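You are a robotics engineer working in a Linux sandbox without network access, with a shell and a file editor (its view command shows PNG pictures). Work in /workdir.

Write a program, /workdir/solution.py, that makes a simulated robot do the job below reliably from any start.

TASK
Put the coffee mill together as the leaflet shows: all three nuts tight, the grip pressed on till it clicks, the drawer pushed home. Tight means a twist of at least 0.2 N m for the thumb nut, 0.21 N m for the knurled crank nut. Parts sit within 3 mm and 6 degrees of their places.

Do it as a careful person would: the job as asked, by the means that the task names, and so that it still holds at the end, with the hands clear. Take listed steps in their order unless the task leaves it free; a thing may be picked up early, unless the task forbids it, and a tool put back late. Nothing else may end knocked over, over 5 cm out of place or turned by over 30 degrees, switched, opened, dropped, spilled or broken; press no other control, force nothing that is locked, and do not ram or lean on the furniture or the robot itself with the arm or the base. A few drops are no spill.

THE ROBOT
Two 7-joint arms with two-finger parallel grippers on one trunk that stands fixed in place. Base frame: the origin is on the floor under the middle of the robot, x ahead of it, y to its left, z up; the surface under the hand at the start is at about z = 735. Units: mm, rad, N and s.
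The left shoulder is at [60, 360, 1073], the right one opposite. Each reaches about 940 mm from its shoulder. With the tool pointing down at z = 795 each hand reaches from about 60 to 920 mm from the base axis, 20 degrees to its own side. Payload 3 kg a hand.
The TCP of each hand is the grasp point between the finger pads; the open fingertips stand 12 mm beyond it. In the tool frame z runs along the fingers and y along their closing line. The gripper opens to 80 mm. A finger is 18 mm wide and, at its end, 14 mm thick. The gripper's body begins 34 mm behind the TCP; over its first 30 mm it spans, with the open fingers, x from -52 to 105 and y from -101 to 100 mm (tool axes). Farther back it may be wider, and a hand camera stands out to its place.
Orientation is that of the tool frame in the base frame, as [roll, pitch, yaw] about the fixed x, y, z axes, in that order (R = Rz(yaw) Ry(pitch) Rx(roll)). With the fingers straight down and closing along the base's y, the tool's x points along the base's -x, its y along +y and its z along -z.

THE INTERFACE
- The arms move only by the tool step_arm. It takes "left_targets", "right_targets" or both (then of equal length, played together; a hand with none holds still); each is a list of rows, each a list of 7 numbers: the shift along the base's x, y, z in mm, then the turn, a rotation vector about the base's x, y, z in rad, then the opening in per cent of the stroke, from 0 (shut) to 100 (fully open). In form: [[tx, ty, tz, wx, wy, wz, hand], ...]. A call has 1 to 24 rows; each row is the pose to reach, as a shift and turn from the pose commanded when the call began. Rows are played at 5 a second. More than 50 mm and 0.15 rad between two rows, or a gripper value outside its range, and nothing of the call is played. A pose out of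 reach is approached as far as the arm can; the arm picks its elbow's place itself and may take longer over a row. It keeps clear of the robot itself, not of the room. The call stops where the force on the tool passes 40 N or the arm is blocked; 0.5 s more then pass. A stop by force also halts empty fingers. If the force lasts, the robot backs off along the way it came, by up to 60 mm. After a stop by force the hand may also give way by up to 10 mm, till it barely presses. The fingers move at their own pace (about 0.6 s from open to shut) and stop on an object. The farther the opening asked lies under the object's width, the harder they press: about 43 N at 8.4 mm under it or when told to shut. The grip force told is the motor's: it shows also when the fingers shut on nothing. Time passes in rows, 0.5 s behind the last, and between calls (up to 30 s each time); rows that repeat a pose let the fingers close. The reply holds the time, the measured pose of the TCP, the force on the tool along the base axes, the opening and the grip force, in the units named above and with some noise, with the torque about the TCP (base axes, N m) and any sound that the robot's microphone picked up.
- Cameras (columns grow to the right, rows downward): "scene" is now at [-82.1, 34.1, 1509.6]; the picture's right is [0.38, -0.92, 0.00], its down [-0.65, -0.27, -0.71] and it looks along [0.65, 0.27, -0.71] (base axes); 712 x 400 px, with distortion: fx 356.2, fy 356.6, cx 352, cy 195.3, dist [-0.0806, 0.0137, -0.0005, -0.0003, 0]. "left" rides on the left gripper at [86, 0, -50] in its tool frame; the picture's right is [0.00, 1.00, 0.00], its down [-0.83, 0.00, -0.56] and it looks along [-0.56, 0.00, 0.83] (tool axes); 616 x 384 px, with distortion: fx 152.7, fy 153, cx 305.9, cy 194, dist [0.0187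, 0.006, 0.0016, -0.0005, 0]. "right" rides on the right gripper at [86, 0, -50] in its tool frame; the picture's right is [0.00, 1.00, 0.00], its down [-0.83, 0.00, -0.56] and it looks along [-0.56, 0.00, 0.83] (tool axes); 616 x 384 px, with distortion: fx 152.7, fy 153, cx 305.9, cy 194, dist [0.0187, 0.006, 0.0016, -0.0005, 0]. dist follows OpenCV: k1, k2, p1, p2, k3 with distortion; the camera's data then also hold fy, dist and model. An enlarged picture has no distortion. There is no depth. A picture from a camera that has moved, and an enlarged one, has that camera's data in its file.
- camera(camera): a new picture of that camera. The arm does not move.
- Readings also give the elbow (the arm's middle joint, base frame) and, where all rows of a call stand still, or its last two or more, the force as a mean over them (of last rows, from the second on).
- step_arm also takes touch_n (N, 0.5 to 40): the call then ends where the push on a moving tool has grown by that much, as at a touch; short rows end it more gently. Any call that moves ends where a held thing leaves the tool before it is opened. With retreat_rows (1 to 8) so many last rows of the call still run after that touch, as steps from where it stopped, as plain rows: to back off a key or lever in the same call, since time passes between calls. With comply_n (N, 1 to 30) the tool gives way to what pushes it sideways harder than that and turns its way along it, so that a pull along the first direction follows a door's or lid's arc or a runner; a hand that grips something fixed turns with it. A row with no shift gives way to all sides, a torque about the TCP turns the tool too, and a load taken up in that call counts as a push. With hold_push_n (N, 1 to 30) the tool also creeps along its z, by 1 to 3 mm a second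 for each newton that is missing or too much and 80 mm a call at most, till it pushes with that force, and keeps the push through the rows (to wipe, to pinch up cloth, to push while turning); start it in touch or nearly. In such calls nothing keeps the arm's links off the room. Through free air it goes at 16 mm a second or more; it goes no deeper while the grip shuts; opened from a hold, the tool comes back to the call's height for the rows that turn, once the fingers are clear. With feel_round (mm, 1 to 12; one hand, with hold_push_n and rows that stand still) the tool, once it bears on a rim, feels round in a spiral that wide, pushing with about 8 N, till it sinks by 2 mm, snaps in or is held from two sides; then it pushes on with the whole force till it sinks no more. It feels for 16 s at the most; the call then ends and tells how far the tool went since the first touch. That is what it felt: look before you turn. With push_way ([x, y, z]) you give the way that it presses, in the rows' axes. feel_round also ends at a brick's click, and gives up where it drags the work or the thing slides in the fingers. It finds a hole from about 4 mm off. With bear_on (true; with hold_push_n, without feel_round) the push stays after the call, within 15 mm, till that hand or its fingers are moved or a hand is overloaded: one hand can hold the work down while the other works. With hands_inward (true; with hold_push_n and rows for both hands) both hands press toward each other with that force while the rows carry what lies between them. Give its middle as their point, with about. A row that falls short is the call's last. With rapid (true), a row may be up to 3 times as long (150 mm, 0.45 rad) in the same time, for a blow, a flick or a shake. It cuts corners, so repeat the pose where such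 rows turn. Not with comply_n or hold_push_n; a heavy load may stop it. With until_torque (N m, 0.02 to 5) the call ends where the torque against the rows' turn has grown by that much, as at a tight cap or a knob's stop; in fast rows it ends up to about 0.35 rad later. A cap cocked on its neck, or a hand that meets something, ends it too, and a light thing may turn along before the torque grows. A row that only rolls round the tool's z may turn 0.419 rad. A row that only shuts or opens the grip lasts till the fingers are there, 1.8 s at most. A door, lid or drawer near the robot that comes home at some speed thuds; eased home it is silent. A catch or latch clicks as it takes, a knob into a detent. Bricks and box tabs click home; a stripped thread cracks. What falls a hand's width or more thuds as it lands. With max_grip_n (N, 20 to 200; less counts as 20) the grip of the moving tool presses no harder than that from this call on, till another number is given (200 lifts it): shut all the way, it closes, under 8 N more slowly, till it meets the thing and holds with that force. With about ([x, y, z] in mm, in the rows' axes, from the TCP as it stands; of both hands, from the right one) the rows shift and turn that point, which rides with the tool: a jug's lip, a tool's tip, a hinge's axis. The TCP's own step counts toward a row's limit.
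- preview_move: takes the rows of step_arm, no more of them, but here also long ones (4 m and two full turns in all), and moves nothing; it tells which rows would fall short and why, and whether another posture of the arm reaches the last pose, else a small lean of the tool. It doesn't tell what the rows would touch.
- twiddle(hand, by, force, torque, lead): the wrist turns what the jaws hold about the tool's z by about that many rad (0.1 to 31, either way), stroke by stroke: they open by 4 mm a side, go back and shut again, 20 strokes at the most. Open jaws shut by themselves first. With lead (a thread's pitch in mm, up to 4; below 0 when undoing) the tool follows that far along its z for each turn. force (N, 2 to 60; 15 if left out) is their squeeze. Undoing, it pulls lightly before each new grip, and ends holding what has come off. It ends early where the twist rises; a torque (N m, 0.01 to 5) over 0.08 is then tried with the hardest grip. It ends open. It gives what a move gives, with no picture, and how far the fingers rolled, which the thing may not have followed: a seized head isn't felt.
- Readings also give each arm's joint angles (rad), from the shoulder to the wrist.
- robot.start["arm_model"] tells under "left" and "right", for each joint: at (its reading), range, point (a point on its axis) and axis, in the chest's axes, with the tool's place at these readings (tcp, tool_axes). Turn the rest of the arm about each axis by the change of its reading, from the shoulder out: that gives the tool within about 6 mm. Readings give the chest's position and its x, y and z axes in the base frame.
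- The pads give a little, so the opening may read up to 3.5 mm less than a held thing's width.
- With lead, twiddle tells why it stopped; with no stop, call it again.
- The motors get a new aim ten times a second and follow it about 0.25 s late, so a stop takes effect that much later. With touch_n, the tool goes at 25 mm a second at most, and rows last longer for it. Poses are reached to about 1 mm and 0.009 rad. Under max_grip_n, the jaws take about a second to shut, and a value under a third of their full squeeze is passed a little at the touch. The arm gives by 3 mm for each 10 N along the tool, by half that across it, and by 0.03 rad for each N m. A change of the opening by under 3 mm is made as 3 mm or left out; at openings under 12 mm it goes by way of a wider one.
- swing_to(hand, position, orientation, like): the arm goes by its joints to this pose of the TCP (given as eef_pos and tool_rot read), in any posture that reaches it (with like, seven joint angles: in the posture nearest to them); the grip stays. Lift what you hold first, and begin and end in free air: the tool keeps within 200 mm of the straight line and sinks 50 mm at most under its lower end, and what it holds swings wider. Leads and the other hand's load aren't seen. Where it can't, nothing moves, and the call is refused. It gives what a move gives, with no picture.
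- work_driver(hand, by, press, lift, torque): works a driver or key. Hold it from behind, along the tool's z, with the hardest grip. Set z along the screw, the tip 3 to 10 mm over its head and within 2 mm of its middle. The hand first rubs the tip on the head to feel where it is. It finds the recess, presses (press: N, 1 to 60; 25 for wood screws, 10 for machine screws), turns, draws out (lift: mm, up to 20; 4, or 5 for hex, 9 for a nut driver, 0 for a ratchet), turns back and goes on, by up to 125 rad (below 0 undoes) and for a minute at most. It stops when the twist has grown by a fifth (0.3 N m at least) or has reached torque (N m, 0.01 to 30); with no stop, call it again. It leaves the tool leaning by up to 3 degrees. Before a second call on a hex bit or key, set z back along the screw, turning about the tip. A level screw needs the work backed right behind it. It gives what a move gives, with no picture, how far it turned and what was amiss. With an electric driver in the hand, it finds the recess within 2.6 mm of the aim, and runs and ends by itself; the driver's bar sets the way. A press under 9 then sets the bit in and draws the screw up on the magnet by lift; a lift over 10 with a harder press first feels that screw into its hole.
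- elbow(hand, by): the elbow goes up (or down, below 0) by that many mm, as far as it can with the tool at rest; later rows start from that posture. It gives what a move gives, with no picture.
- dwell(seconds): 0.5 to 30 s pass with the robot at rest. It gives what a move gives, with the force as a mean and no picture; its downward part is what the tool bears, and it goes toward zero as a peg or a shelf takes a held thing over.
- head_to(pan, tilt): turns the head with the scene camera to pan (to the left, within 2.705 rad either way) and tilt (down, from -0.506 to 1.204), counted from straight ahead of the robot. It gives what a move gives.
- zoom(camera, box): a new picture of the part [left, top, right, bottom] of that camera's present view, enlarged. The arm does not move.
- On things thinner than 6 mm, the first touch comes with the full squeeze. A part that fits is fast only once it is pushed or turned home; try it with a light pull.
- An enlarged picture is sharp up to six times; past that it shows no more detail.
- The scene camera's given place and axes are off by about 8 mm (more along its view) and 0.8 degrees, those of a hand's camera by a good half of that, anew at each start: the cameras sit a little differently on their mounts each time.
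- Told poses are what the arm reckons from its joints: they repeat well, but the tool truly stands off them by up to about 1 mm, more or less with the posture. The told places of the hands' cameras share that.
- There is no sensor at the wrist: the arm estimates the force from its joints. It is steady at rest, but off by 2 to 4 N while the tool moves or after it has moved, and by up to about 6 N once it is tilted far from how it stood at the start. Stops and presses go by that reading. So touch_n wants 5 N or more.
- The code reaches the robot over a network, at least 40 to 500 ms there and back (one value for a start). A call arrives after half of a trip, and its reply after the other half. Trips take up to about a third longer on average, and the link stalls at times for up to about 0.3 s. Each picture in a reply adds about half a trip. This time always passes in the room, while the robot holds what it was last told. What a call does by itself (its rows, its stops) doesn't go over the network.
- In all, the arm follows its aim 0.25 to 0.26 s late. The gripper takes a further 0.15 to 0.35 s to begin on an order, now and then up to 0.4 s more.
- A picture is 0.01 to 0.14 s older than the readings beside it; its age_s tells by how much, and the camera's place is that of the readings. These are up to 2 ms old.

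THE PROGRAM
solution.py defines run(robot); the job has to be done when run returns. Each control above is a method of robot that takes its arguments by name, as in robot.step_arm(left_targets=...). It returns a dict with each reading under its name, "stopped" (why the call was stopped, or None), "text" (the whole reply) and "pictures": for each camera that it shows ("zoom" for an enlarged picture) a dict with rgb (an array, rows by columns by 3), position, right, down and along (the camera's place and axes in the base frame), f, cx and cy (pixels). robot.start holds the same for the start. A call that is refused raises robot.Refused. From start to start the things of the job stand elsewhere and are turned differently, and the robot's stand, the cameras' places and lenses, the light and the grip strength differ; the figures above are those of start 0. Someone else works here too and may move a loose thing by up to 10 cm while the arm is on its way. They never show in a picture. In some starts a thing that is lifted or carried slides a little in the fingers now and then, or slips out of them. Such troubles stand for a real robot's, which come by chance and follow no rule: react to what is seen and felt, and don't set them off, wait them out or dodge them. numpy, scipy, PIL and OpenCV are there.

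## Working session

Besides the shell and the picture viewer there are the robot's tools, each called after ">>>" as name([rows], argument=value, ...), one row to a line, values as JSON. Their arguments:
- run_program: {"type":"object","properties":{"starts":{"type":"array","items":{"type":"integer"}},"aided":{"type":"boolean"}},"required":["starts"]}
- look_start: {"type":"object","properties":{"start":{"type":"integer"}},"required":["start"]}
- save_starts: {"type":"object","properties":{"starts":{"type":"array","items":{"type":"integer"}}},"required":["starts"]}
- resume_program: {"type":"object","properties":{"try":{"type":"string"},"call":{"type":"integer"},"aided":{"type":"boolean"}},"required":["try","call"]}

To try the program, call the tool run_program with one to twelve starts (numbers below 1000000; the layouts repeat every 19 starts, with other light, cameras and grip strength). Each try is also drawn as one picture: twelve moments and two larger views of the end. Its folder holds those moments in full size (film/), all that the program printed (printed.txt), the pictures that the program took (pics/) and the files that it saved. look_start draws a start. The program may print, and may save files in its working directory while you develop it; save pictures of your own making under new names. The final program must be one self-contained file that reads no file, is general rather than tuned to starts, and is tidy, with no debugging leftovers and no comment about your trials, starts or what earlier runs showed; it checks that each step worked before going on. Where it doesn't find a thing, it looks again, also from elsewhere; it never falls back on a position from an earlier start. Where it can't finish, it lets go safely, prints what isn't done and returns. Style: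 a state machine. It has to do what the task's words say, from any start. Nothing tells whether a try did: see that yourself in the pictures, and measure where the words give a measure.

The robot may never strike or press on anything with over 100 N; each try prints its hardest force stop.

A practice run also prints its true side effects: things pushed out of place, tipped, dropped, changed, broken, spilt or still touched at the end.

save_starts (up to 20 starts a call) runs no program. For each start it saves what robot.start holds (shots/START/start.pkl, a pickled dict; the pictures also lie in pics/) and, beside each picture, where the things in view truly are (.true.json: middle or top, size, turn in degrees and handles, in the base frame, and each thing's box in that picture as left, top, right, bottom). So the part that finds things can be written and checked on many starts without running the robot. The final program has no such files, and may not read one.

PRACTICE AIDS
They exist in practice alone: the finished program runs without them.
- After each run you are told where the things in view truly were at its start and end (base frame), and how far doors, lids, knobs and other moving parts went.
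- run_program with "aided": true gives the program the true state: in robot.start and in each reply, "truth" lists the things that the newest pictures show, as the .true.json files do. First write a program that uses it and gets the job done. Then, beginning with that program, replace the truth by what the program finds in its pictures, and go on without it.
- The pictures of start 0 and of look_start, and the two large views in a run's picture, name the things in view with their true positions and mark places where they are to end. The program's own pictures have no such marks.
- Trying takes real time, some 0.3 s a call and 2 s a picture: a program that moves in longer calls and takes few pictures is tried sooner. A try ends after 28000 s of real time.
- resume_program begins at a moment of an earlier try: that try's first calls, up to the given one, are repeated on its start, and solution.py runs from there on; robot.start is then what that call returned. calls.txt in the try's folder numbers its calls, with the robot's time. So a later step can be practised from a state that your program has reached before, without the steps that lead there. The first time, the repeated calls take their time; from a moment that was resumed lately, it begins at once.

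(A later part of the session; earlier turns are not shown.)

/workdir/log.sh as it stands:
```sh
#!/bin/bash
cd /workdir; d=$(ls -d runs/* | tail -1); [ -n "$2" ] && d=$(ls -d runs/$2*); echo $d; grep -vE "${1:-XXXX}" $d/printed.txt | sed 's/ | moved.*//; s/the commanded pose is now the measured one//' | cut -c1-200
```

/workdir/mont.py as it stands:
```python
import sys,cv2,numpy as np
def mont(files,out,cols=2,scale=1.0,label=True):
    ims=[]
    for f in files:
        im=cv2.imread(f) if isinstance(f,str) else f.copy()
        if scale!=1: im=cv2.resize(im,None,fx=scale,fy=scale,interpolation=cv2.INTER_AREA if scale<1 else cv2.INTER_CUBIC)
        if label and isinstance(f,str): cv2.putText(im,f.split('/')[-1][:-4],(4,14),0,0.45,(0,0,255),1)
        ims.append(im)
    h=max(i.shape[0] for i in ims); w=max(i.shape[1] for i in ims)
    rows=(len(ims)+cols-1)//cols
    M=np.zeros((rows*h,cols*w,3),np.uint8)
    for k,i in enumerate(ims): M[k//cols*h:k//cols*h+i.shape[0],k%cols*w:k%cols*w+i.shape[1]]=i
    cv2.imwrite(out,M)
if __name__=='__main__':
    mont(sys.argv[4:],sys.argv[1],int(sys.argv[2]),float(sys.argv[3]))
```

```bash
cd /workdir; for n in 4 17; do echo "=== $n"; grep -vE 'fit |checkpoint|^   crank' runs/022_start$n/printed.txt | sed "s/the commanded pose is now the measured one//; s/'stops so far.*//" | cut -c1-250; done
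```

```text
=== 4
cal True
cal True
>>> ring 4.7 left True grasp [ 0.  0. 21.] yaw 45.00 tilt [0. 0.] t 0.0
[18] picked t 18.0 [536.5 253.7 786. ] yaw 50.80 tilt [0.44 0.11] F [ 0.1  1.2 -1.6] M [-0.15, 0.05, -0.2] w 41.7 34.2
   ! 24 step_arm ["stopped in row 7 (left hand): TOUCH"]
   [24] down [ 0.47  0.08 13.  ] yaw -0.33 tilt [-0.01 -0.12]
   ! 25 step_arm ['the left tool went since the first touch: [-0.1, 1.3, -7.9]', 'stopped in row 4 (left hand): it sank and bears again, or is held from two sides; ']
   [25] felt [ 0.06 -1.25  4.8 ] yaw -1.07 tilt [-0.22 -0.09]
   [26] seen [ 0.06 -1.25  4.8 ] yaw -1.07 tilt [-0.22 -0.09]
[26] lowered t 34.1 [670.7 389.7 827.1] yaw -109.47 tilt [-0.09 -0.23] F [-0.2  1.5 -0.5] M [-0.23, 0.0, 0.12] w 41.7 33.8
   [30] LOOK ring [-0.06  0.32 -0.65] yaw -0.52 tilt [0.05 0.09] 0.97 [([671.0, 388.0, 814.0], -154.0, 0)] [([671.0, 388.0, 808.0], 26.0, 0)]
>>> spindle 0.0 left True grasp [ 0.  0. 90.] yaw 105.00 tilt [0. 0.] t 38.2
[39] picked t 51.0 [631.3 594.6 867.9] yaw 1.58 tilt [-0.09  0.29] F [ 0.2  1.1 -1.4] M [-0.11, 0.07, 0.15] w 11.1 33.3
   [45] down [-0.46  0.15  0.45] yaw -0.33 tilt [ 0.11 -0.2 ]
   [46] seen [-0.4  -0.32  0.68] yaw -0.38 tilt [-0.15 -0.23]
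[46] lowered t 63.1 [671.6 388.4 886.5] yaw -48.73 tilt [-0.38  0.11] F [-0.3  0.4  2.4] M [-0.09, 0.12, 0.21] w 11.1 34.0
   [50] LOOK spindle [-0.44  0.42  0.45] yaw -0.52 tilt [-0.01  0.05] 0.82 [([671.0, 388.0, 852.0], -156.0, 0)] [([671.0, 388.0, 808.0], 26.0, 0)]
>>> hopper 3.9 left True grasp [-42.6   0.   44.5] yaw 84.83 tilt [-20.88  27.43] t 66.4
[58] picked t 77.1 [500.7 602.  809.7] yaw -16.92 tilt [-21.02  27.37] F [0.3 0.7 0.6] M [0.06, -0.14, -0.12] w 3.6 34.3
   [66] down [-0.39 -0.68  1.15] yaw -0.22 tilt [ 0.04 -0.02]
   [67] seen [-0.91 -0.74  0.77] yaw -0.28 tilt [0.01 0.63]
[67] lowered t 98.5 [652.5 427.4 861.2] yaw 21.43 tilt [-21.4   27.69] F [ 0.7  1.  -0.5] M [-0.03, 0.02, 0.18] w 3.6 33.9
   [71] LOOK hopper [-0.33 -0.85  0.37] yaw -0.32 tilt [ 0.12 -0.02] 0.96 [([670.0, 388.0, 837.0], -66.0, 0)] [([671.0, 388.0, 808.0], 26.0, 0)]
>>> bridge 4.0 left True grasp [37.  0. 14.] yaw 0.00 tilt [0. 0.] t 101.7
[80] picked t 112.5 [587.1 764.7 779.3] yaw 33.72 tilt [-0.32  0.11] F [ 0.2  0.7 -1.7] M [0.03, 0.03, -0.05] w 21.3 34.2
   [86] down [0.53 0.64 0.46] yaw -0.15 tilt [-0.03 -0.06]
   [87] seen [-0.01  0.7   1.17] yaw -0.15 tilt [-0.07  0.23]
[87] lowered t 127.2 [704.1 405.4 876.5] yaw 25.42 tilt [-0.32 -0.23] F [-0.1  0.7  0.5] M [-0.05, -0.07, 0.13] w 21.3 34.2
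   [91] LOOK bridge [ 0.03  0.5  -0.22] yaw -0.21 tilt [-0.34  0.45] 0.97 [([671.0, 389.0, 866.0], 26.0, 0)] [([671.0, 388.0, 808.0], 26.0, 0)]
>>> thumb1 1.8 left True grasp [ 0.  0. 16.] yaw -165.00 tilt [0. 0.] t 130.1
[100] picked t 141.8 [495.2 426.5 781.2] yaw -40.77 tilt [-0.09  0.11] F [ 1.6  0.8 -1. ] M [-0.1, 0.1, -0.13] w 26.1 34.0
   ! 105 step_arm ["stopped in row 7 (left hand): TOUCH"]
   [105] down [ 0.26 -0.33  4.67] yaw 0.17 tilt [-0.12 -0.32]
   [106] seen [ 0.26 -0.33  4.67] yaw 0.17 tilt [-0.12 -0.32]
[106] lowered t 148.9 [616.6 362.8 892.5] yaw -18.83 tilt [0.02 0.52] F [0.6 0.5 0.8] M [0.06, 0.19, 0.26] w 26.1 34.8
   ! 107 twiddle ['fingers rolled: 12.601', 'strokes: 5']
   TEXT ['fingers rolled: 12.601', 'strokes: 5'] {'stopped': None, 't': 191.3, 'fingers rolled': 12.601, 'strokes': 5}
[107] twiddled t 191.3 [615.5 362.6 890.8] yaw 158.68 tilt [-0.61 -0.52] F [-0.8  0.9  0.8] M [-0.15, -0.05, 0.07] w 41.4 0.0
   [109] LOOK thumb1 [0.06 0.16 3.14] yaw 0.24 tilt [0.06 0.2 ] 0.75 [([616.0, 362.0, 882.0], 146.0, 0), ([495.0, -91.0, 742.0], -87.0, 0)] [([670.0, 388.0, 808.0], 26.0, 0)]
   ! 110 twiddle ['fingers rolled: 12.601', 'strokes: 5']
   TEXT ['fingers rolled: 12.601', 'strokes: 5'] {'stopped': None, 't': 244.0, 'fingers rolled': 12.601, 'strokes': 5}
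[110] twiddled t 244.0 [615.4 362.6 889. ] yaw 156.91 tilt [-0.61 -0.4 ] F [0.7 0.3 0.5] M [0.05, 0.17, 0.06] w 41.4 0.1
   [112] LOOK thumb1 [-0.11  0.21  1.27] yaw 0.07 tilt [0.02 0.19] 0.74 [([615.0, 362.0, 880.0], 157.0, 0), ([495.0, -91.0, 742.0], -87.0, 0)] [([669.0, 388.0, 808.0], 26.0, 0)]
   ! 113 twiddle ['fingers rolled: 12.601', 'strokes: 5']
   TEXT ['fingers rolled: 12.601', 'strokes: 5'] {'stopped': None, 't': 296.1, 'fingers rolled': 12.601, 'strokes': 5}
[113] twiddled t 296.1 [615.4 361.9 887.8] yaw 154.45 tilt [-0.61  0.  ] F [ 0.4  0.2 -0.4] M [-0.05, 0.2, -0.02] w 39.3 0.1
   [115] LOOK thumb1 [-0.11 -0.   -0.55] yaw -0.30 tilt [0.   0.17] 0.76 [([615.0, 362.0, 878.0], 154.0, 0), ([495.0, -91.0, 742.0], -87.0, 0)] [([669.0, 388.0, 808.0], 26.0, 0)]
   ! 116 twiddle ['fingers rolled: 0.192', 'strokes: 2', 'stopped: the twist at the wrist rose to the torque asked for']
   TEXT ['fingers rolled: 0.192', 'strokes: 2', 'stopped: the twist at the wrist rose to the torque asked for'] {'stopped': 'the twist at the wrist rose to the torque asked for', 't': 318.7, 'fingers rolled': 0.192, 'strokes': 2}
[116] twiddled t 318.7 [614.9 362.1 887.9] yaw -44.27 tilt [0.32 0.11] F [ 0.5  1.8 -0.1] M [-0.09, 0.07, 0.0] w 39.3 0.0
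   [118] LOOK thumb1 [ 0.07  0.07 -0.74] yaw -0.10 tilt [-0.24 -0.08] 0.78 [([615.0, 362.0, 878.0], 136.0, 0), ([495.0, -91.0, 742.0], -87.0, 0)] [([669.0, 388.0, 808.0], 26.0, 0)]
   [121] LOOK thumb1 [-0.09  0.09 -0.9 ] yaw -0.17 tilt [-0.26  0.1 ] 0.76 [([615.0, 362.0, 878.0], 136.0, 0), ([495.0, -91.0, 742.0], -87.0, 0)] [([669.0, 388.0, 808.0], 26.0, 0)]
>>> thumb2 1.7 left True grasp [ 0.  0. 16.] yaw 0.00 tilt [0. 0.] t 321.1
[130] picked t 333.4 [495.5 -90.3 781.8] yaw -87.07 tilt [-0.32  0.06] F [-0.8  0.6 -0.8] M [-0.06, -0.09, -0.11] w 25.2 33.9
   ! 135 step_arm ["stopped in row 6 (left hand): TOUCH"]
   [135] down [ 0.14 -0.08 10.75] yaw -0.03 tilt [0.13 0.16]
   ! 136 step_arm ['the left tool went since the first touch: [-0.7, 0.2, -5.0]', 'stopped in row 4 (left hand): it sank and bears again, or is held from two sides; ']
   [136] felt [-0.52 -0.21  5.94] yaw -0.03 tilt [0.13 0.04]
   [137] seen [-0.52 -0.21  5.94] yaw -0.03 tilt [0.13 0.04]
[137] lowered t 345.2 [723.1 415.  893.4] yaw -19.00 tilt [ 0.32 -0.52] F [1.  1.1 0.6] M [-0.08, 0.31, 0.04] w 25.2 34.2
   ! 138 twiddle ['fingers rolled: 12.601', 'strokes: 5']
   TEXT ['fingers rolled: 12.601', 'strokes: 5'] {'stopped': None, 't': 387.6, 'fingers rolled': 12.601, 'strokes': 5}
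[138] twiddled t 387.6 [723.2 415.2 891. ] yaw 159.03 tilt [0.26 0.57] F [-0.5  1.3  0.4] M [-0.13, -0.02, -0.03] w 39.3 0.1
   [140] LOOK thumb2 [-0.11 -0.08  3.19] yaw -0.06 tilt [ 0.22 -0.13] 0.74 [([616.0, 362.0, 878.0], 136.0, 0), ([724.0, 414.0, 882.0], -21.0, 0)] [([670.0, 388.0, 808.0], 26.0, 0)]
   ! 141 twiddle ['fingers rolled: 12.601', 'strokes: 5']
   TEXT ['fingers rolled: 12.601', 'strokes: 5'] {'stopped': None, 't': 440.4, 'fingers rolled': 12.601, 'strokes': 5}
[141] twiddled t 440.4 [723.5 415.2 888.9] yaw 157.02 tilt [0.78 0.69] F [-0.2  0.3 -0.2] M [0.08, -0.03, 0.05] w 39.3 0.1
   [143] LOOK thumb2 [ 0.09 -0.18  1.63] yaw -0.14 tilt [ 0.27 -0.14] 0.76 [([616.0, 362.0, 878.0], 136.0, 0), ([724.0, 414.0, 880.0], -23.0, 0)] [([670.0, 388.0, 808.0], 26.0, 0)]
   ! 144 twiddle ['fingers rolled: 11.921', 'strokes: 7', 'stopped: the twist at the wrist rose to the torque asked for']
   TEXT ['fingers rolled: 11.921', 'strokes: 7', 'stopped: the twist at the wrist rose to the torque asked for'] {'stopped': 'the twist at the wrist rose to the torque asked for', 't': 509.1, 'fingers rolled': 11.921, 'strokes': 7}
[144] twiddled t 509.1 [723.9 414.8 886.3] yaw -96.81 tilt [-0.09 -1.72] F [0.1 1.2 0.3] M [-0.15, 0.07, 0.07] w 40.2 0.0
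   [146] LOOK thumb2 [-0.33 -0.   -0.47] yaw 0.28 tilt [0.15 0.05] 0.78 [([616.0, 362.0, 878.0], 136.0, 0), ([724.0, 414.0, 878.0], -25.0, 0)] [([670.0, 388.0, 808.0], 26.0, 0)]
   [149] LOOK thumb2 [-0.31 -0.48 -0.49] yaw 0.23 tilt [ 0.13 -0.22] 0.75 [([616.0, 362.0, 878.0], 136.0, 0), ([724.0, 414.0, 878.0], -25.0, 0)] [([670.0, 388.0, 808.0], 26.0, 0)]
>>> crank 3.4 left True grasp [ 0.   0.  14.5] yaw 180.00 tilt [0. 0.] t 511.4
[158] picked t 523.9 [747.7  33.4 777.3] yaw -16.99 tilt [ 0.09 -0.23] F [-0.1  0.6 -1.6] M [-0.13, -0.05, -0.02] w 21.6 34.4
   ! 165 step_arm ["stopped in row 6 (left hand): TOUCH"]
   [165] down [ 0.68  0.6  26.28] yaw -0.41 tilt [-0.12 -0.23]
   ! 166 step_arm ['the left tool went since the first touch: [1.1, 1.0, -13.0]', 'stopped in row 4 (left hand): it sank and bears again, or is held from two sides; ']
   [166] felt [ 1.54  1.19 13.16] yaw -0.42 tilt [-0.06 -0.23]
   ! 167 step_arm ["stopped in row 4 (left hand): TOUCH"]
   [167] down [ 2.31  0.7  12.46] yaw -0.42 tilt [-0.06 -0.23]
   ! 168 step_arm ['the left tool went since the first touch: [2.0, 1.1, -0.1]', 'stopped in row 4 (left hand): it sank and bears again, or is held from two sides; ']
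   [168] felt [3.98 1.34 2.45] yaw -0.42 tilt [-0.06 -0.23]
   [169] seen [3.98 1.34 2.45] yaw -0.42 tilt [-0.06 -0.23]
[169] lowered t 548.2 [671.2 390.  904.4] yaw -155.06 tilt [ 0.43 -4.58] F [-0.3  0.3  0.7] M [-0.07, 0.1, 0.04] w 21.6 33.9
   [173] LOOK crank [-0.2   0.28 -0.65] yaw -6.27 tilt [-0.48 -1.28] 0.52 [([708.0, 406.0, 902.0], 25.0, 4)] [([670.0, 388.0, 808.0], 26.0, 0)]
>>> knurled 1.5 left True grasp [ 0.  0. 16.] yaw 30.00 tilt [0. 0.] t 551.5
TROUBLE the knurled is not in its place
[175]  t 557.9 [549.4 147.7 834.5] yaw -63.98 tilt [-0.03 -0.11] F [-0.5  0.8  0.9] M [-0.06, 0.04, 0.01] w 44.7 0.0
[175]  t 557.9 [ 379.7 -439.8 1100.2] yaw 0.09 tilt [-0.03  0.11] F [-1.  -0.1  2.6] M [0.08, -0.04, 0.02] w 80.1 0.1
=== 17
cal True
cal True
>>> ring 4.4 right True grasp [ 0.  0. 21.] yaw 135.00 tilt [0. 0.] t 0.0
[18] picked t 14.3 [ 513.9 -173.3  786.4] yaw 25.47 tilt [-0.09  0.  ] F [-1.3 -1.  -0.9] M [0.1, -0.01, 0.03] w 42.0 39.5
   ! 23 step_arm ["stopped in row 8 (right hand): TOUCH"]
   [23] down [-0.03  0.59 13.01] yaw -0.00 tilt [-0.09 -0.23]
   ! 24 step_arm ['the right tool went since the first touch: [-0.5, 1.0, -7.4]', 'stopped in row 4 (right hand): it sank and bears again, or is held from two sides; ']
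   [24] felt [-0.87  1.3   5.52] yaw 2.00 tilt [0.19 0.06]
   [25] seen [-0.66  0.95  5.09] yaw 1.66 tilt [-0.34 -0.18]
[25] lowered t 28.4 [ 665.9 -118.4  827.5] yaw 120.93 tilt [ 0.03 -0.11] F [-1.1  0.1  0.8] M [-0.1, 0.12, 0.09] w 42.0 40.2
   [29] LOOK ring [ 0.46 -0.49  0.26] yaw 0.82 tilt [-0.01 -0.08] 0.98 [([666.0, -118.0, 814.0], -15.0, 0)] [([666.0, -117.0, 808.0], -16.0, 0)]
>>> spindle 0.0 right True grasp [ 0.  0. 90.] yaw 90.00 tilt [0. 0.] t 32.0
[38] picked t 42.2 [ 714.7 -341.2  867.2] yaw 34.87 tilt [-0.02  0.11] F [ 1.9 -0.1 -0.9] M [-0.1, 0.29, 0.09] w 11.5 39.7
   [44] down [0.27 0.04 0.31] yaw 0.28 tilt [-0.25  0.  ]
   [45] seen [-0.34  0.07  0.58] yaw 0.35 tilt [0.03 0.36]
[45] lowered t 53.2 [ 665.9 -119.   886.1] yaw 74.12 tilt [-0.38 -0.06] F [-1.2 -0.6  2.9] M [-0.05, 0.08, 0.23] w 11.5 40.0
   [49] LOOK spindle [-0.47 -0.17  0.31] yaw 1.01 tilt [-0.05 -0.14] 0.90 [([665.0, -118.0, 852.0], -16.0, 0)] [([666.0, -117.0, 808.0], -16.0, 0)]
>>> hopper 4.1 right True grasp [42.6 -0.  44.5] yaw 95.17 tilt [20.88 27.43] t 55.6
[57] picked t 65.1 [ 582.1 -516.6  809.5] yaw 23.05 tilt [20.9  27.48] F [ 0.7 -2.1 -1.7] M [0.34, 0.13, -0.21] w 3.8 40.2
   [65] down [-0.26 -1.    0.76] yaw 0.04 tilt [0.02 0.39]
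   [66] seen [-0.26 -1.    0.76] yaw 0.04 tilt [0.02 0.39]
[66] lowered t 87.4 [ 705.3 -102.1  860. ] yaw 116.63 tilt [22.45 27.46] F [ 1.7 -1.2  2.7] M [0.2, 0.41, 0.21] w 3.8 40.3
   [70] LOOK hopper [-0.58 -0.83  0.6 ] yaw -0.24 tilt [0.17 0.02] 0.98 [([665.0, -119.0, 837.0], 25.0, 0)] [([666.0, -117.0, 808.0], -16.0, 0)]
>>> bridge 4.2 right True grasp [37.  0. 14.] yaw 0.00 tilt [0. 0.] t 89.6
[79] picked t 99.3 [500.9  15.9 777.9] yaw -179.48 tilt [0.21 0.29] F [-0.7 -1.9 -0.4] M [0.19, 0.13, -0.09] w 21.3 40.2
   ! 85 step_arm ["stopped in row 20 (right hand): TOUCH"]
   [85] down [ 0.65 -0.13 28.99] yaw -0.29 tilt [-0.19  0.04]
   ! 86 step_arm ['the right tool went since the first touch: [-1.8, 0.0, 0.1]']
   [86] felt [-1.06 -0.09 29.15] yaw -0.96 tilt [-0.37  0.27]
   [87] seen [-1.06 -0.09 29.15] yaw -0.96 tilt [-0.37  0.27]
   [93] down [-0.19  0.42  0.11] yaw -0.05 tilt [ 0.17 -0.41]
   [94] seen [-0.19  0.42  0.11] yaw -0.05 tilt [ 0.17 -0.41]
[94] lowered t 138.0 [ 701.6 -128.2  876.1] yaw -15.63 tilt [0.32 3.61] F [ 1.9 -1.6  1.1] M [0.12, 0.28, 0.19] w 21.3 40.1
   [98] LOOK bridge [-0.47  0.3  -0.3 ] yaw -0.10 tilt [-0.14  0.46] 0.96 [([665.0, -117.0, 866.0], -15.0, 0)] [([666.0, -117.0, 808.0], -16.0, 0)]
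>>> thumb1 1.8 right True grasp [ 0.  0. 16.] yaw 105.00 tilt [0. 0.] t 140.5
[107] picked t 151.3 [ 609.4 -783.4  781.6] yaw 6.91 tilt [ 0.44 -0.11] F [-1.6 -0.9  0.2] M [-0.05, -0.06, -0.09] w 25.2 40.3
   ! 112 step_arm ["stopped in row 7 (right hand): TOUCH"]
   [112] down [-0.39 -0.22  5.65] yaw 0.26 tilt [-0.15 -0.04]
   [113] seen [-0.39 -0.22  5.65] yaw 0.26 tilt [-0.15 -0.04]
[113] lowered t 159.8 [ 607.9 -103.5  893.7] yaw 104.31 tilt [ 0.32 -0.23] F [0.3 3.  1.4] M [-0.24, -0.02, 0.1] w 25.2 40.0
   ! 114 twiddle ['fingers rolled: 12.601', 'strokes: 5']
   TEXT ['fingers rolled: 12.601', 'strokes: 5'] {'stopped': None, 't': 202.4, 'fingers rolled': 12.601, 'strokes': 5}
[114] twiddled t 202.4 [ 607.5 -103.1  892. ] yaw -78.01 tilt [0.09 0.4 ] F [2.7 1.6 2.1] M [-0.25, 0.42, 0.12] w 39.5 0.0
   [116] LOOK thumb1 [0.34 0.5  3.72] yaw -0.56 tilt [0.32 0.62] 0.76 [([607.0, -102.0, 882.0], -6.0, 0), ([613.0, -385.0, 742.0], -44.0, 0)] [([665.0, -118.0, 808.0], -15.0, 0)]
   ! 117 twiddle ['fingers rolled: 12.601', 'strokes: 5']
   TEXT ['fingers rolled: 12.601', 'strokes: 5'] {'stopped': None, 't': 254.6, 'fingers rolled': 12.601, 'strokes': 5}
[117] twiddled t 254.6 [ 606.7 -102.9  890.5] yaw -80.59 tilt [0.09 0.69] F [-0.7  0.6  1.9] M [-0.11, 0.09, 0.24] w 39.5 0.1
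   [119] LOOK thumb1 [0.31 0.5  1.92] yaw -0.65 tilt [0.25 0.5 ] 0.78 [([606.0, -102.0, 880.0], -9.0, 0), ([613.0, -385.0, 742.0], -44.0, 0)] [([664.0, -118.0, 808.0], -15.0, 0)]
   ! 120 twiddle ['fingers rolled: 12.13', 'strokes: 7', 'stopped: the twist at the wrist rose to the torque asked for']
   TEXT ['fingers rolled: 12.13', 'strokes: 7', 'stopped: the twist at the wrist rose to the torque asked for'] {'stopped': 'the twist at the wrist rose to the torque asked for', 't': 326.9, 'fingers rolled': 12.13, 'strokes': 7}
[120] twiddled t 326.9 [ 607.  -103.5  888.1] yaw -46.39 tilt [0.21 1.43] F [ 1.  -0.5  0.6] M [0.06, 0.18, 0.05] w 39.2 0.0
   [122] LOOK thumb1 [ 0.05  0.31 -0.15] yaw -0.63 tilt [0.18 0.27] 0.83 [([606.0, -103.0, 878.0], -11.0, 0), ([613.0, -385.0, 742.0], -44.0, 0)] [([664.0, -118.0, 808.0], -15.0, 0)]
   [125] LOOK thumb1 [ 0.25  0.14 -0.37] yaw -0.71 tilt [-0.01  0.29] 0.78 [([606.0, -103.0, 878.0], -11.0, 0), ([613.0, -385.0, 742.0], -44.0, 0)] [([664.0, -118.0, 808.0], -15.0, 0)]
>>> thumb2 1.6 right True grasp [ 0.  0. 16.] yaw 90.00 tilt [0. 0.] t 328.5
[134] picked t 339.4 [ 612.8 -385.8  781.5] yaw 45.87 tilt [-0.21 -0.23] F [-0.2  0.7  1.2] M [-0.09, 0.02, 0.0] w 26.2 40.1
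   [139] down [0.51 0.54 5.86] yaw -0.08 tilt [0.27 0.09]
   [140] seen [0.52 0.37 5.38] yaw -0.08 tilt [-0.14  0.03]
[140] lowered t 345.8 [ 722.5 -134.   893.9] yaw 30.06 tilt [-0.09 -0.57] F [-1.2 -1.2  3.2] M [0.07, 0.14, 0.2] w 25.5 39.8
   ! 141 twiddle ['fingers rolled: 12.601', 'strokes: 6']
   TEXT ['fingers rolled: 12.601', 'strokes: 6'] {'stopped': None, 't': 397.4, 'fingers rolled': 12.601, 'strokes': 6}
[141] twiddled t 397.4 [ 722.9 -134.   892. ] yaw 28.22 tilt [-0.49 -1.03] F [-0.4  0.2  0.9] M [-0.16, 0.02, 0.13] w 40.2 0.0
   [143] LOOK thumb2 [-0.    0.15  3.56] yaw -0.21 tilt [-0.28 -0.08] 0.80 [([606.0, -103.0, 878.0], -11.0, 0), ([722.0, -133.0, 882.0], -44.0, 0)] [([664.0, -118.0, 808.0], -15.0, 0)]
   ! 144 twiddle ['fingers rolled: 12.601', 'strokes: 6']
   TEXT ['fingers rolled: 12.601', 'strokes: 6'] {'stopped': None, 't': 450.1, 'fingers rolled': 12.601, 'strokes': 6}
[144] twiddled t 450.1 [ 722.7 -134.5  889.6] yaw 25.53 tilt [-0.32 -1.43] F [0.4 0.3 1. ] M [-0.15, 0.0, 0.13] w 39.5 0.0
   [146] LOOK thumb2 [ 0.08 -0.02  1.53] yaw -0.39 tilt [-0.32 -0.1 ] 0.80 [([606.0, -103.0, 878.0], -11.0, 0), ([722.0, -133.0, 880.0], -46.0, 0)] [([664.0, -118.0, 808.0], -15.0, 0)]
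   ! 147 twiddle ['fingers rolled: 12.601', 'strokes: 6']
   TEXT ['fingers rolled: 12.601', 'strokes: 6'] {'stopped': None, 't': 503.0, 'fingers rolled': 12.601, 'strokes': 6}
[147] twiddled t 503.0 [ 722.4 -134.1  887.6] yaw 22.89 tilt [-0.61 -1.66] F [-0.2 -1.1  1.3] M [0.2, 0.22, 0.15] w 39.5 0.0
   [149] LOOK thumb2 [ 0.03  0.12 -0.55] yaw -0.22 tilt [-0.35 -0.01] 0.80 [([606.0, -103.0, 878.0], -11.0, 0), ([722.0, -133.0, 878.0], -49.0, 0)] [([664.0, -118.0, 808.0], -15.0, 0)]
   ! 150 twiddle ['fingers rolled: 12.601', 'strokes: 6']
   TEXT ['fingers rolled: 12.601', 'strokes: 6'] {'stopped': None, 't': 561.2, 'fingers rolled': 12.601, 'strokes': 6}
[150] twiddled t 561.2 [ 723.  -134.5  888.4] yaw 21.28 tilt [-0.72 -0.92] F [ 0.  -0.3  1.3] M [0.08, 0.08, 0.16] w 40.2 0.0
   [152] LOOK thumb2 [-0.16  0.51 -1.53] yaw -0.68 tilt [-0.35  0.08] 0.81 [([607.0, -103.0, 878.0], -11.0, 0), ([723.0, -134.0, 878.0], -58.0, 0)] [([665.0, -118.0, 808.0], -15.0, 0)]
   ! 153 twiddle ['fingers rolled: 12.601', 'strokes: 6']
   TEXT ['fingers rolled: 12.601', 'strokes: 6'] {'stopped': None, 't': 620.8, 'fingers rolled': 12.601, 'strokes': 6}
[153] twiddled t 620.8 [ 722.7 -134.9  888.8] yaw 20.77 tilt [-0.89 -0.8 ] F [-1.8  0.2  0.6] M [-0.13, -0.16, 0.11] w 40.9 0.1
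   [155] LOOK thumb2 [-0.19  0.11  0.3 ] yaw 0.21 tilt [-0.4   0.25] 0.17 [([607.0, -103.0, 878.0], -11.0, 0), ([723.0, -134.0, 878.0], -59.0, 0)] [([665.0, -118.0, 808.0], -15.0, 0)]
   ! 156 twiddle ['fingers rolled: 12.601', 'strokes: 8']
   TEXT ['fingers rolled: 12.601', 'strokes: 8'] {'stopped': None, 't': 689.6, 'fingers rolled': 12.601, 'strokes': 8}
[156] twiddled t 689.6 [ 723.2 -135.8  890.8] yaw 20.88 tilt [-0.61 -1.2 ] F [-0.1 -1.1  0.7] M [0.11, 0.13, 0.04] w 41.3 0.0
   [158] LOOK thumb2 [  0.09  -0.21 -10.45] yaw 0.20 tilt [ 0.35 -0.02] 0.16 [([607.0, -103.0, 878.0], -12.0, 0), ([723.0, -135.0, 878.0], -61.0, 0)] [([665.0, -119.0, 808.0], -16.0, 0)]
   [161] LOOK thumb2 [0. 0. 0.] yaw 0.20 tilt [-0.  0.] 0.00 [([607.0, -103.0, 878.0], -12.0, 0), ([723.0, -135.0, 878.0], -61.0, 0)] [([665.0, -119.0, 808.0], -16.0, 0)]
Traceback (most recent call last):
  File "solution.py", line 1253, in run
    for name in STEPS: step(j,name)
                       ~~~~^^^^^^^^
  File "solution.py", line 1213, in step
    p=j.make_plan(th); a=p.arm; print('>>>',name,f'{p.cost:.1f}',a.side,p.direct,'grasp',desc(p.grasp.T@DOWN),'t',j.reading['t'])
                                                                 ^^^^^^
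AttributeError: 'NoneType' object has no attribute 'side'
```

```bash
cd /workdir && grep -vE 'checkpoint|^   crank' runs/022_start12/printed.txt | sed "s/the commanded pose is now the measured one//; s/ | moved.*//" | cut -c1-200 | sed -n '/>>> spindle/,/\[94\] seen/p' | grep -vE 'fit hopper'; ls runs/022_start12/o0[89]*; python3 mont.py /tmp/a.png 3 0.85 runs/022_start12/o0{48,49,50}*.jpg runs/022_start12/o0{87,89,90,94,96,97}*.jpg
```

```text
>>> spindle 0.0 left True grasp [ 0.  0. 90.] yaw 75.00 tilt [0. 0.] t 26.2
   [30] fit spindle [565.33 531.22 748.44] yaw -90.85 tilt [ 0.01 -0.04] share 0.90
   [32] fit spindle [565.61 531.44 748.42] yaw -90.93 tilt [0.02 0.01] share 0.94
   [32] fit spindle [565.49 531.36 748.47] yaw -91.42 tilt [0.01 0.01] share 0.91
   [35] fit spindle [565.51 531.25 748.47] yaw -90.79 tilt [-0.29  0.22] share 0.94
   [35] fit spindle [565.28 531.32 748.84] yaw -90.76 tilt [-0.18  0.19] share 0.95
   [37] fit spindle [564.82 531.62 778.97] yaw -90.65 tilt [-0.67  0.3 ] share 0.89
[37] picked t 36.7 [564.7 531.6 868.7] yaw -16.42 tilt [-0.09  0.  ] F [ 0.8 -1.2 -3.5] M [0.22, 0.05, -0.01] w 11.2 41.0
   [39] fit spindle [642.15 372.24 842.67] yaw -128.87 tilt [-0.53  0.28] share 0.88
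   [40] fit x [642.24 371.83 734.56] yaw -39.16 tilt [-0.01  0.02] share 0.93
   [43] down [-0.32 -0.34  0.15] yaw 0.36 tilt [-0.35  0.01]
   [44] fit spindle [641.82 372.47 797.03] yaw -128.62 tilt [-0.44 -0.15] share 0.85
   [44] seen [-0.32 -0.34  0.15] yaw 0.36 tilt [-0.35  0.01]
[44] lowered t 48.2 [641.9 373.2 886.5] yaw -54.58 tilt [-0.32 -0.52] F [-0.7 -2.3  4.7] M [0.47, 0.08, 0.02] w 11.2 41.1
   [47] fit x [642.05 371.76 734.6 ] yaw -39.15 tilt [-0.04  0.03] share 0.96
   [48] fit spindle [642.21 372.04 797.02] yaw -128.92 tilt [ 0.11 -0.11] share 0.91
   [48] fit spindle [642.22 372.04 797.01] yaw -128.92 tilt [ 0.1 -0.1] share 0.90
   [48] LOOK spindle [-0.28 -0.09  0.42] yaw 0.24 tilt [ 0.14 -0.07] 0.91 [([642.0, 373.0, 852.0], -128.0, 0)] [([642.0, 372.0, 808.0], -39.0, 0)]
>>> hopper 4.3 left True grasp [11.03 41.15 44.5 ] yaw 170.17 tilt [20.88 27.43] t 51.6
[56] picked t 62.1 [647.1 720.9 809.9] yaw -116.96 tilt [21.16 27.55] F [ 0.2 -0.3 -1.4] M [0.14, -0.26, -0.1] w 5.2 41.2
   [59] fit x [641.83 371.1  734.62] yaw -39.12 tilt [-0.08  0.02] share 0.84
   [64] down [ 0.65 -0.19  0.59] yaw 0.06 tilt [-0.03  0.18]
   [65] seen [0.71 0.24 0.32] yaw 0.06 tilt [0.49 0.1 ]
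[65] lowered t 84.9 [621.6 334.4 860.4] yaw -26.22 tilt [19.25 28.79] F [ 1.5 -1.2 -1.8] M [0.29, 0.1, 0.11] w 5.2 40.8
   [68] fit x [641.59 371.35 734.67] yaw -39.18 tilt [-0.12  0.02] share 0.81
   [69] LOOK hopper [ 0.03 -0.28  0.4 ] yaw 0.13 tilt [-0.06  0.16] 0.98 [([642.0, 372.0, 837.0], 168.0, 0)] [([642.0, 372.0, 808.0], -39.0, 0)]
>>> bridge 4.0 left True grasp [-37.   0.  14.] yaw 180.00 tilt [0. 0.] t 87.3
   [71] fit bridge [492.98 704.15 734.91] yaw 134.03 tilt [-0.   -0.01] share 0.99
   [73] fit bridge [492.91 703.98 734.95] yaw 133.94 tilt [0.   0.01] share 0.95
   [73] fit bridge [492.86 704.16 735.2 ] yaw 133.95 tilt [ 0.01 -0.01] share 0.97
   [76] fit bridge [492.48 704.46 735.2 ] yaw 133.90 tilt [-0.04 -0.11] share 0.93
   [76] fit bridge [492.9  703.78 734.27] yaw 134.09 tilt [0.07 0.48] share 0.88
   [78] fit bridge [492.71 703.28 764.8 ] yaw 134.00 tilt [0.09 0.1 ] share 0.99
[78] picked t 96.5 [518.2 677.1 778.5] yaw -46.39 tilt [-0.32 -0.23] F [ 0.5 -1.5 -2.7] M [0.04, 0.04, -0.01] w 21.3 40.8
   [80] fit bridge [642.76 371.18 921.39] yaw 140.84 tilt [0.04 0.3 ] share 0.98
   [81] fit x [641.89 371.28 734.67] yaw -39.14 tilt [-0.13  0.02] share 0.96
   ! 84 step_arm ["stopped in row 4 (left hand): TOUCH"]
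   [84] down [ 0.13 -0.2  28.87] yaw -0.06 tilt [-0.14 -0.18]
   ! 85 step_arm ['the left tool went since the first touch: [1.4, 0.8, 0.0]']
   [85] felt [-0.8  -1.85 29.06] yaw -0.63 tilt [ 0.03 -0.47]
   [86] fit bridge [644.29 372.17 891.28] yaw 140.11 tilt [ 0.14 -1.07] share 0.97
   [86] seen [-0.5  -2.03 30.06] yaw -0.94 tilt [-0.09 -1.64]
   [89] fit bridge [644.45 372.3  899.71] yaw 140.04 tilt [ 0.06 -1.02] share 0.97
   [90] fit x [641.77 371.68 734.58] yaw -39.19 tilt [-0.12  0.02] share 0.95
   ! 92 step_arm ["stopped in row 8 (left hand): TOUCH"]
   [92] down [-0.42 -0.11 29.86] yaw 0.08 tilt [-0.09 -0.43]
   ! 93 step_arm ['the left tool went since the first touch: [1.9, 0.7, 0.2]']
   [93] felt [-1.52 -2.78 30.34] yaw -1.13 tilt [ 0.2  -0.55]
   [94] fit bridge [645.44 372.54 891.65] yaw 139.82 tilt [ 0.37 -0.14] share 0.94
   [94] seen [-1.52 -2.78 30.34] yaw -1.13 tilt [ 0.2  -0.55]
runs/022_start12/o080_bridge.jpg
runs/022_start12/o081_x.jpg
runs/022_start12/o086_bridge.jpg
runs/022_start12/o089_bridge.jpg
runs/022_start12/o090_x.jpg
runs/022_start12/o094_bridge.jpg
runs/022_start12/o096_bridge.jpg
runs/022_start12/o097_x.jpg[ WARN:0@0.016] global loadsave.cpp:275 findDecoder imread_('runs/022_start12/o049*.jpg'): can't open/read file: check file path/integrity
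Traceback (most recent call last):
  File "/workdir/mont.py", line 15, in <module>
    mont(sys.argv[4:],sys.argv[1],int(sys.argv[2]),float(sys.argv[3]))
    ~~~~^^^^^^^^^^^^^^^^^^^^^^^^^^^^^^^^^^^^^^^^^^^^^^^^^^^^^^^^^^^^^^
  File "/workdir/mont.py", line 6, in mont
    if scale!=1: im=cv2.resize(im,None,fx=scale,fy=scale,interpolation=cv2.INTER_AREA if scale<1 else cv2.INTER_CUBIC)
                    ~~~~~~~~~~^^^^^^^^^^^^^^^^^^^^^^^^^^^^^^^^^^^^^^^^^^^^^^^^^^^^^^^^^^^^^^^^^^^^^^^^^^^^^^^^^^^^^^^^
cv2.error: OpenCV(4.12.0) /io/opencv/modules/imgproc/src/resize.cpp:4208: error: (-215:Assertion failed) !ssize.empty() in function 'resize'
```

View /tmp/a.png

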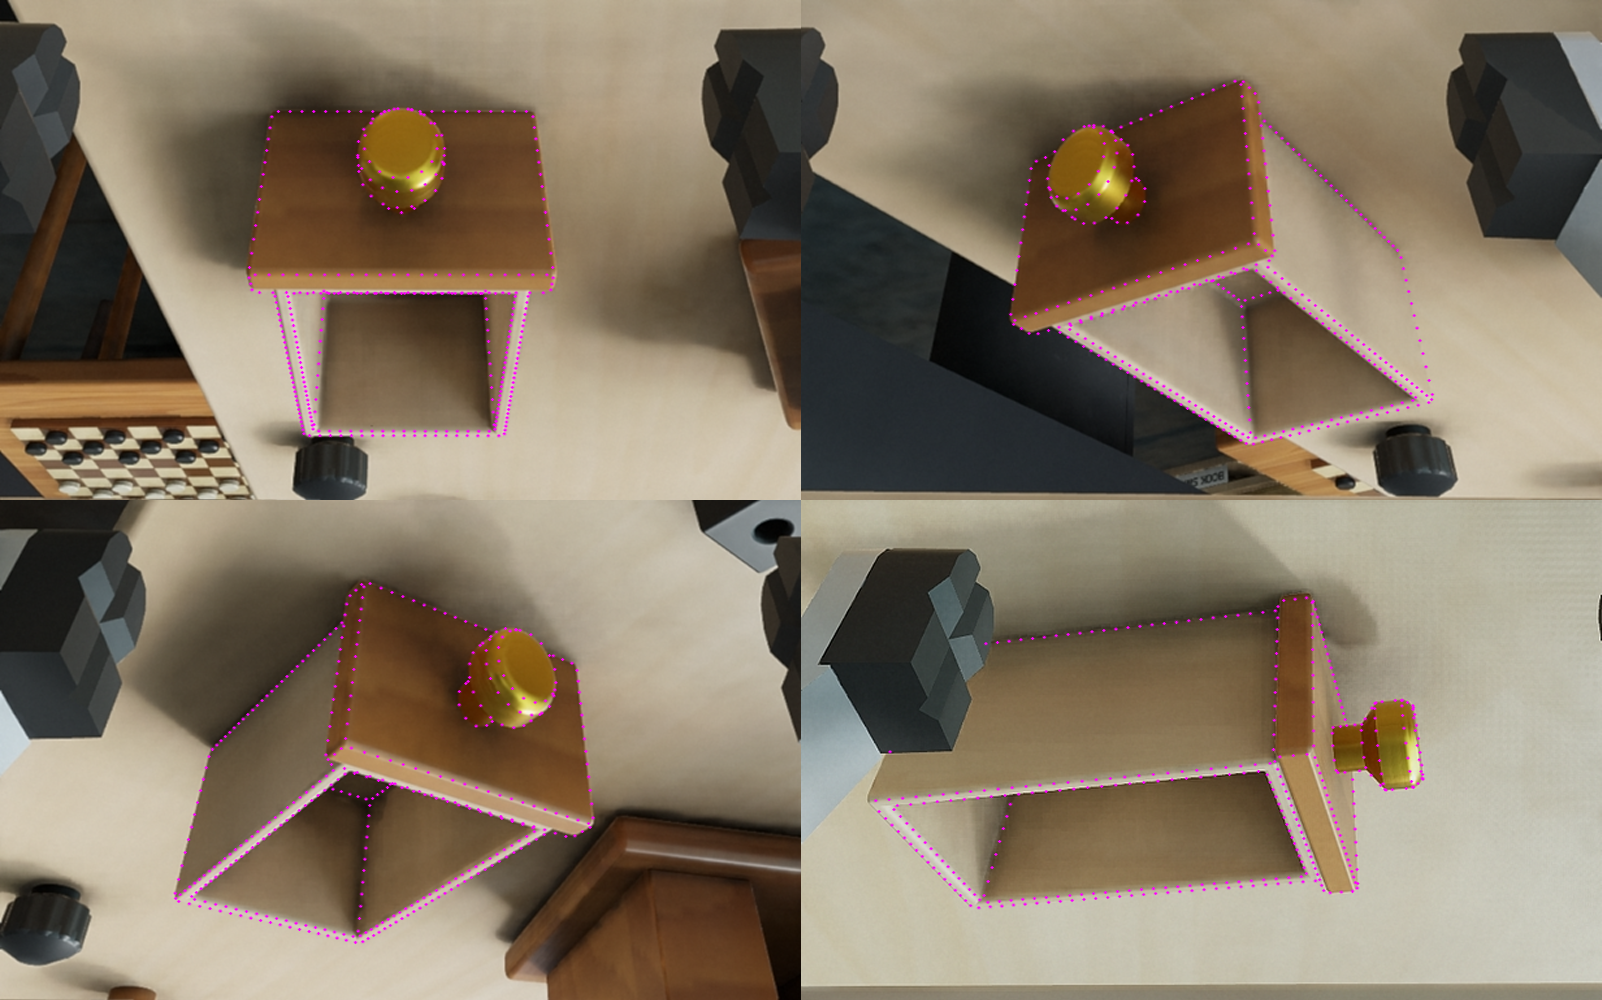

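```bash
cd /workdir && python3 mont.py /tmp/a.png 3 0.85 runs/022_start12/o0{80,81,86,89,90,94}*.jpg
```

```text
(no output)
```

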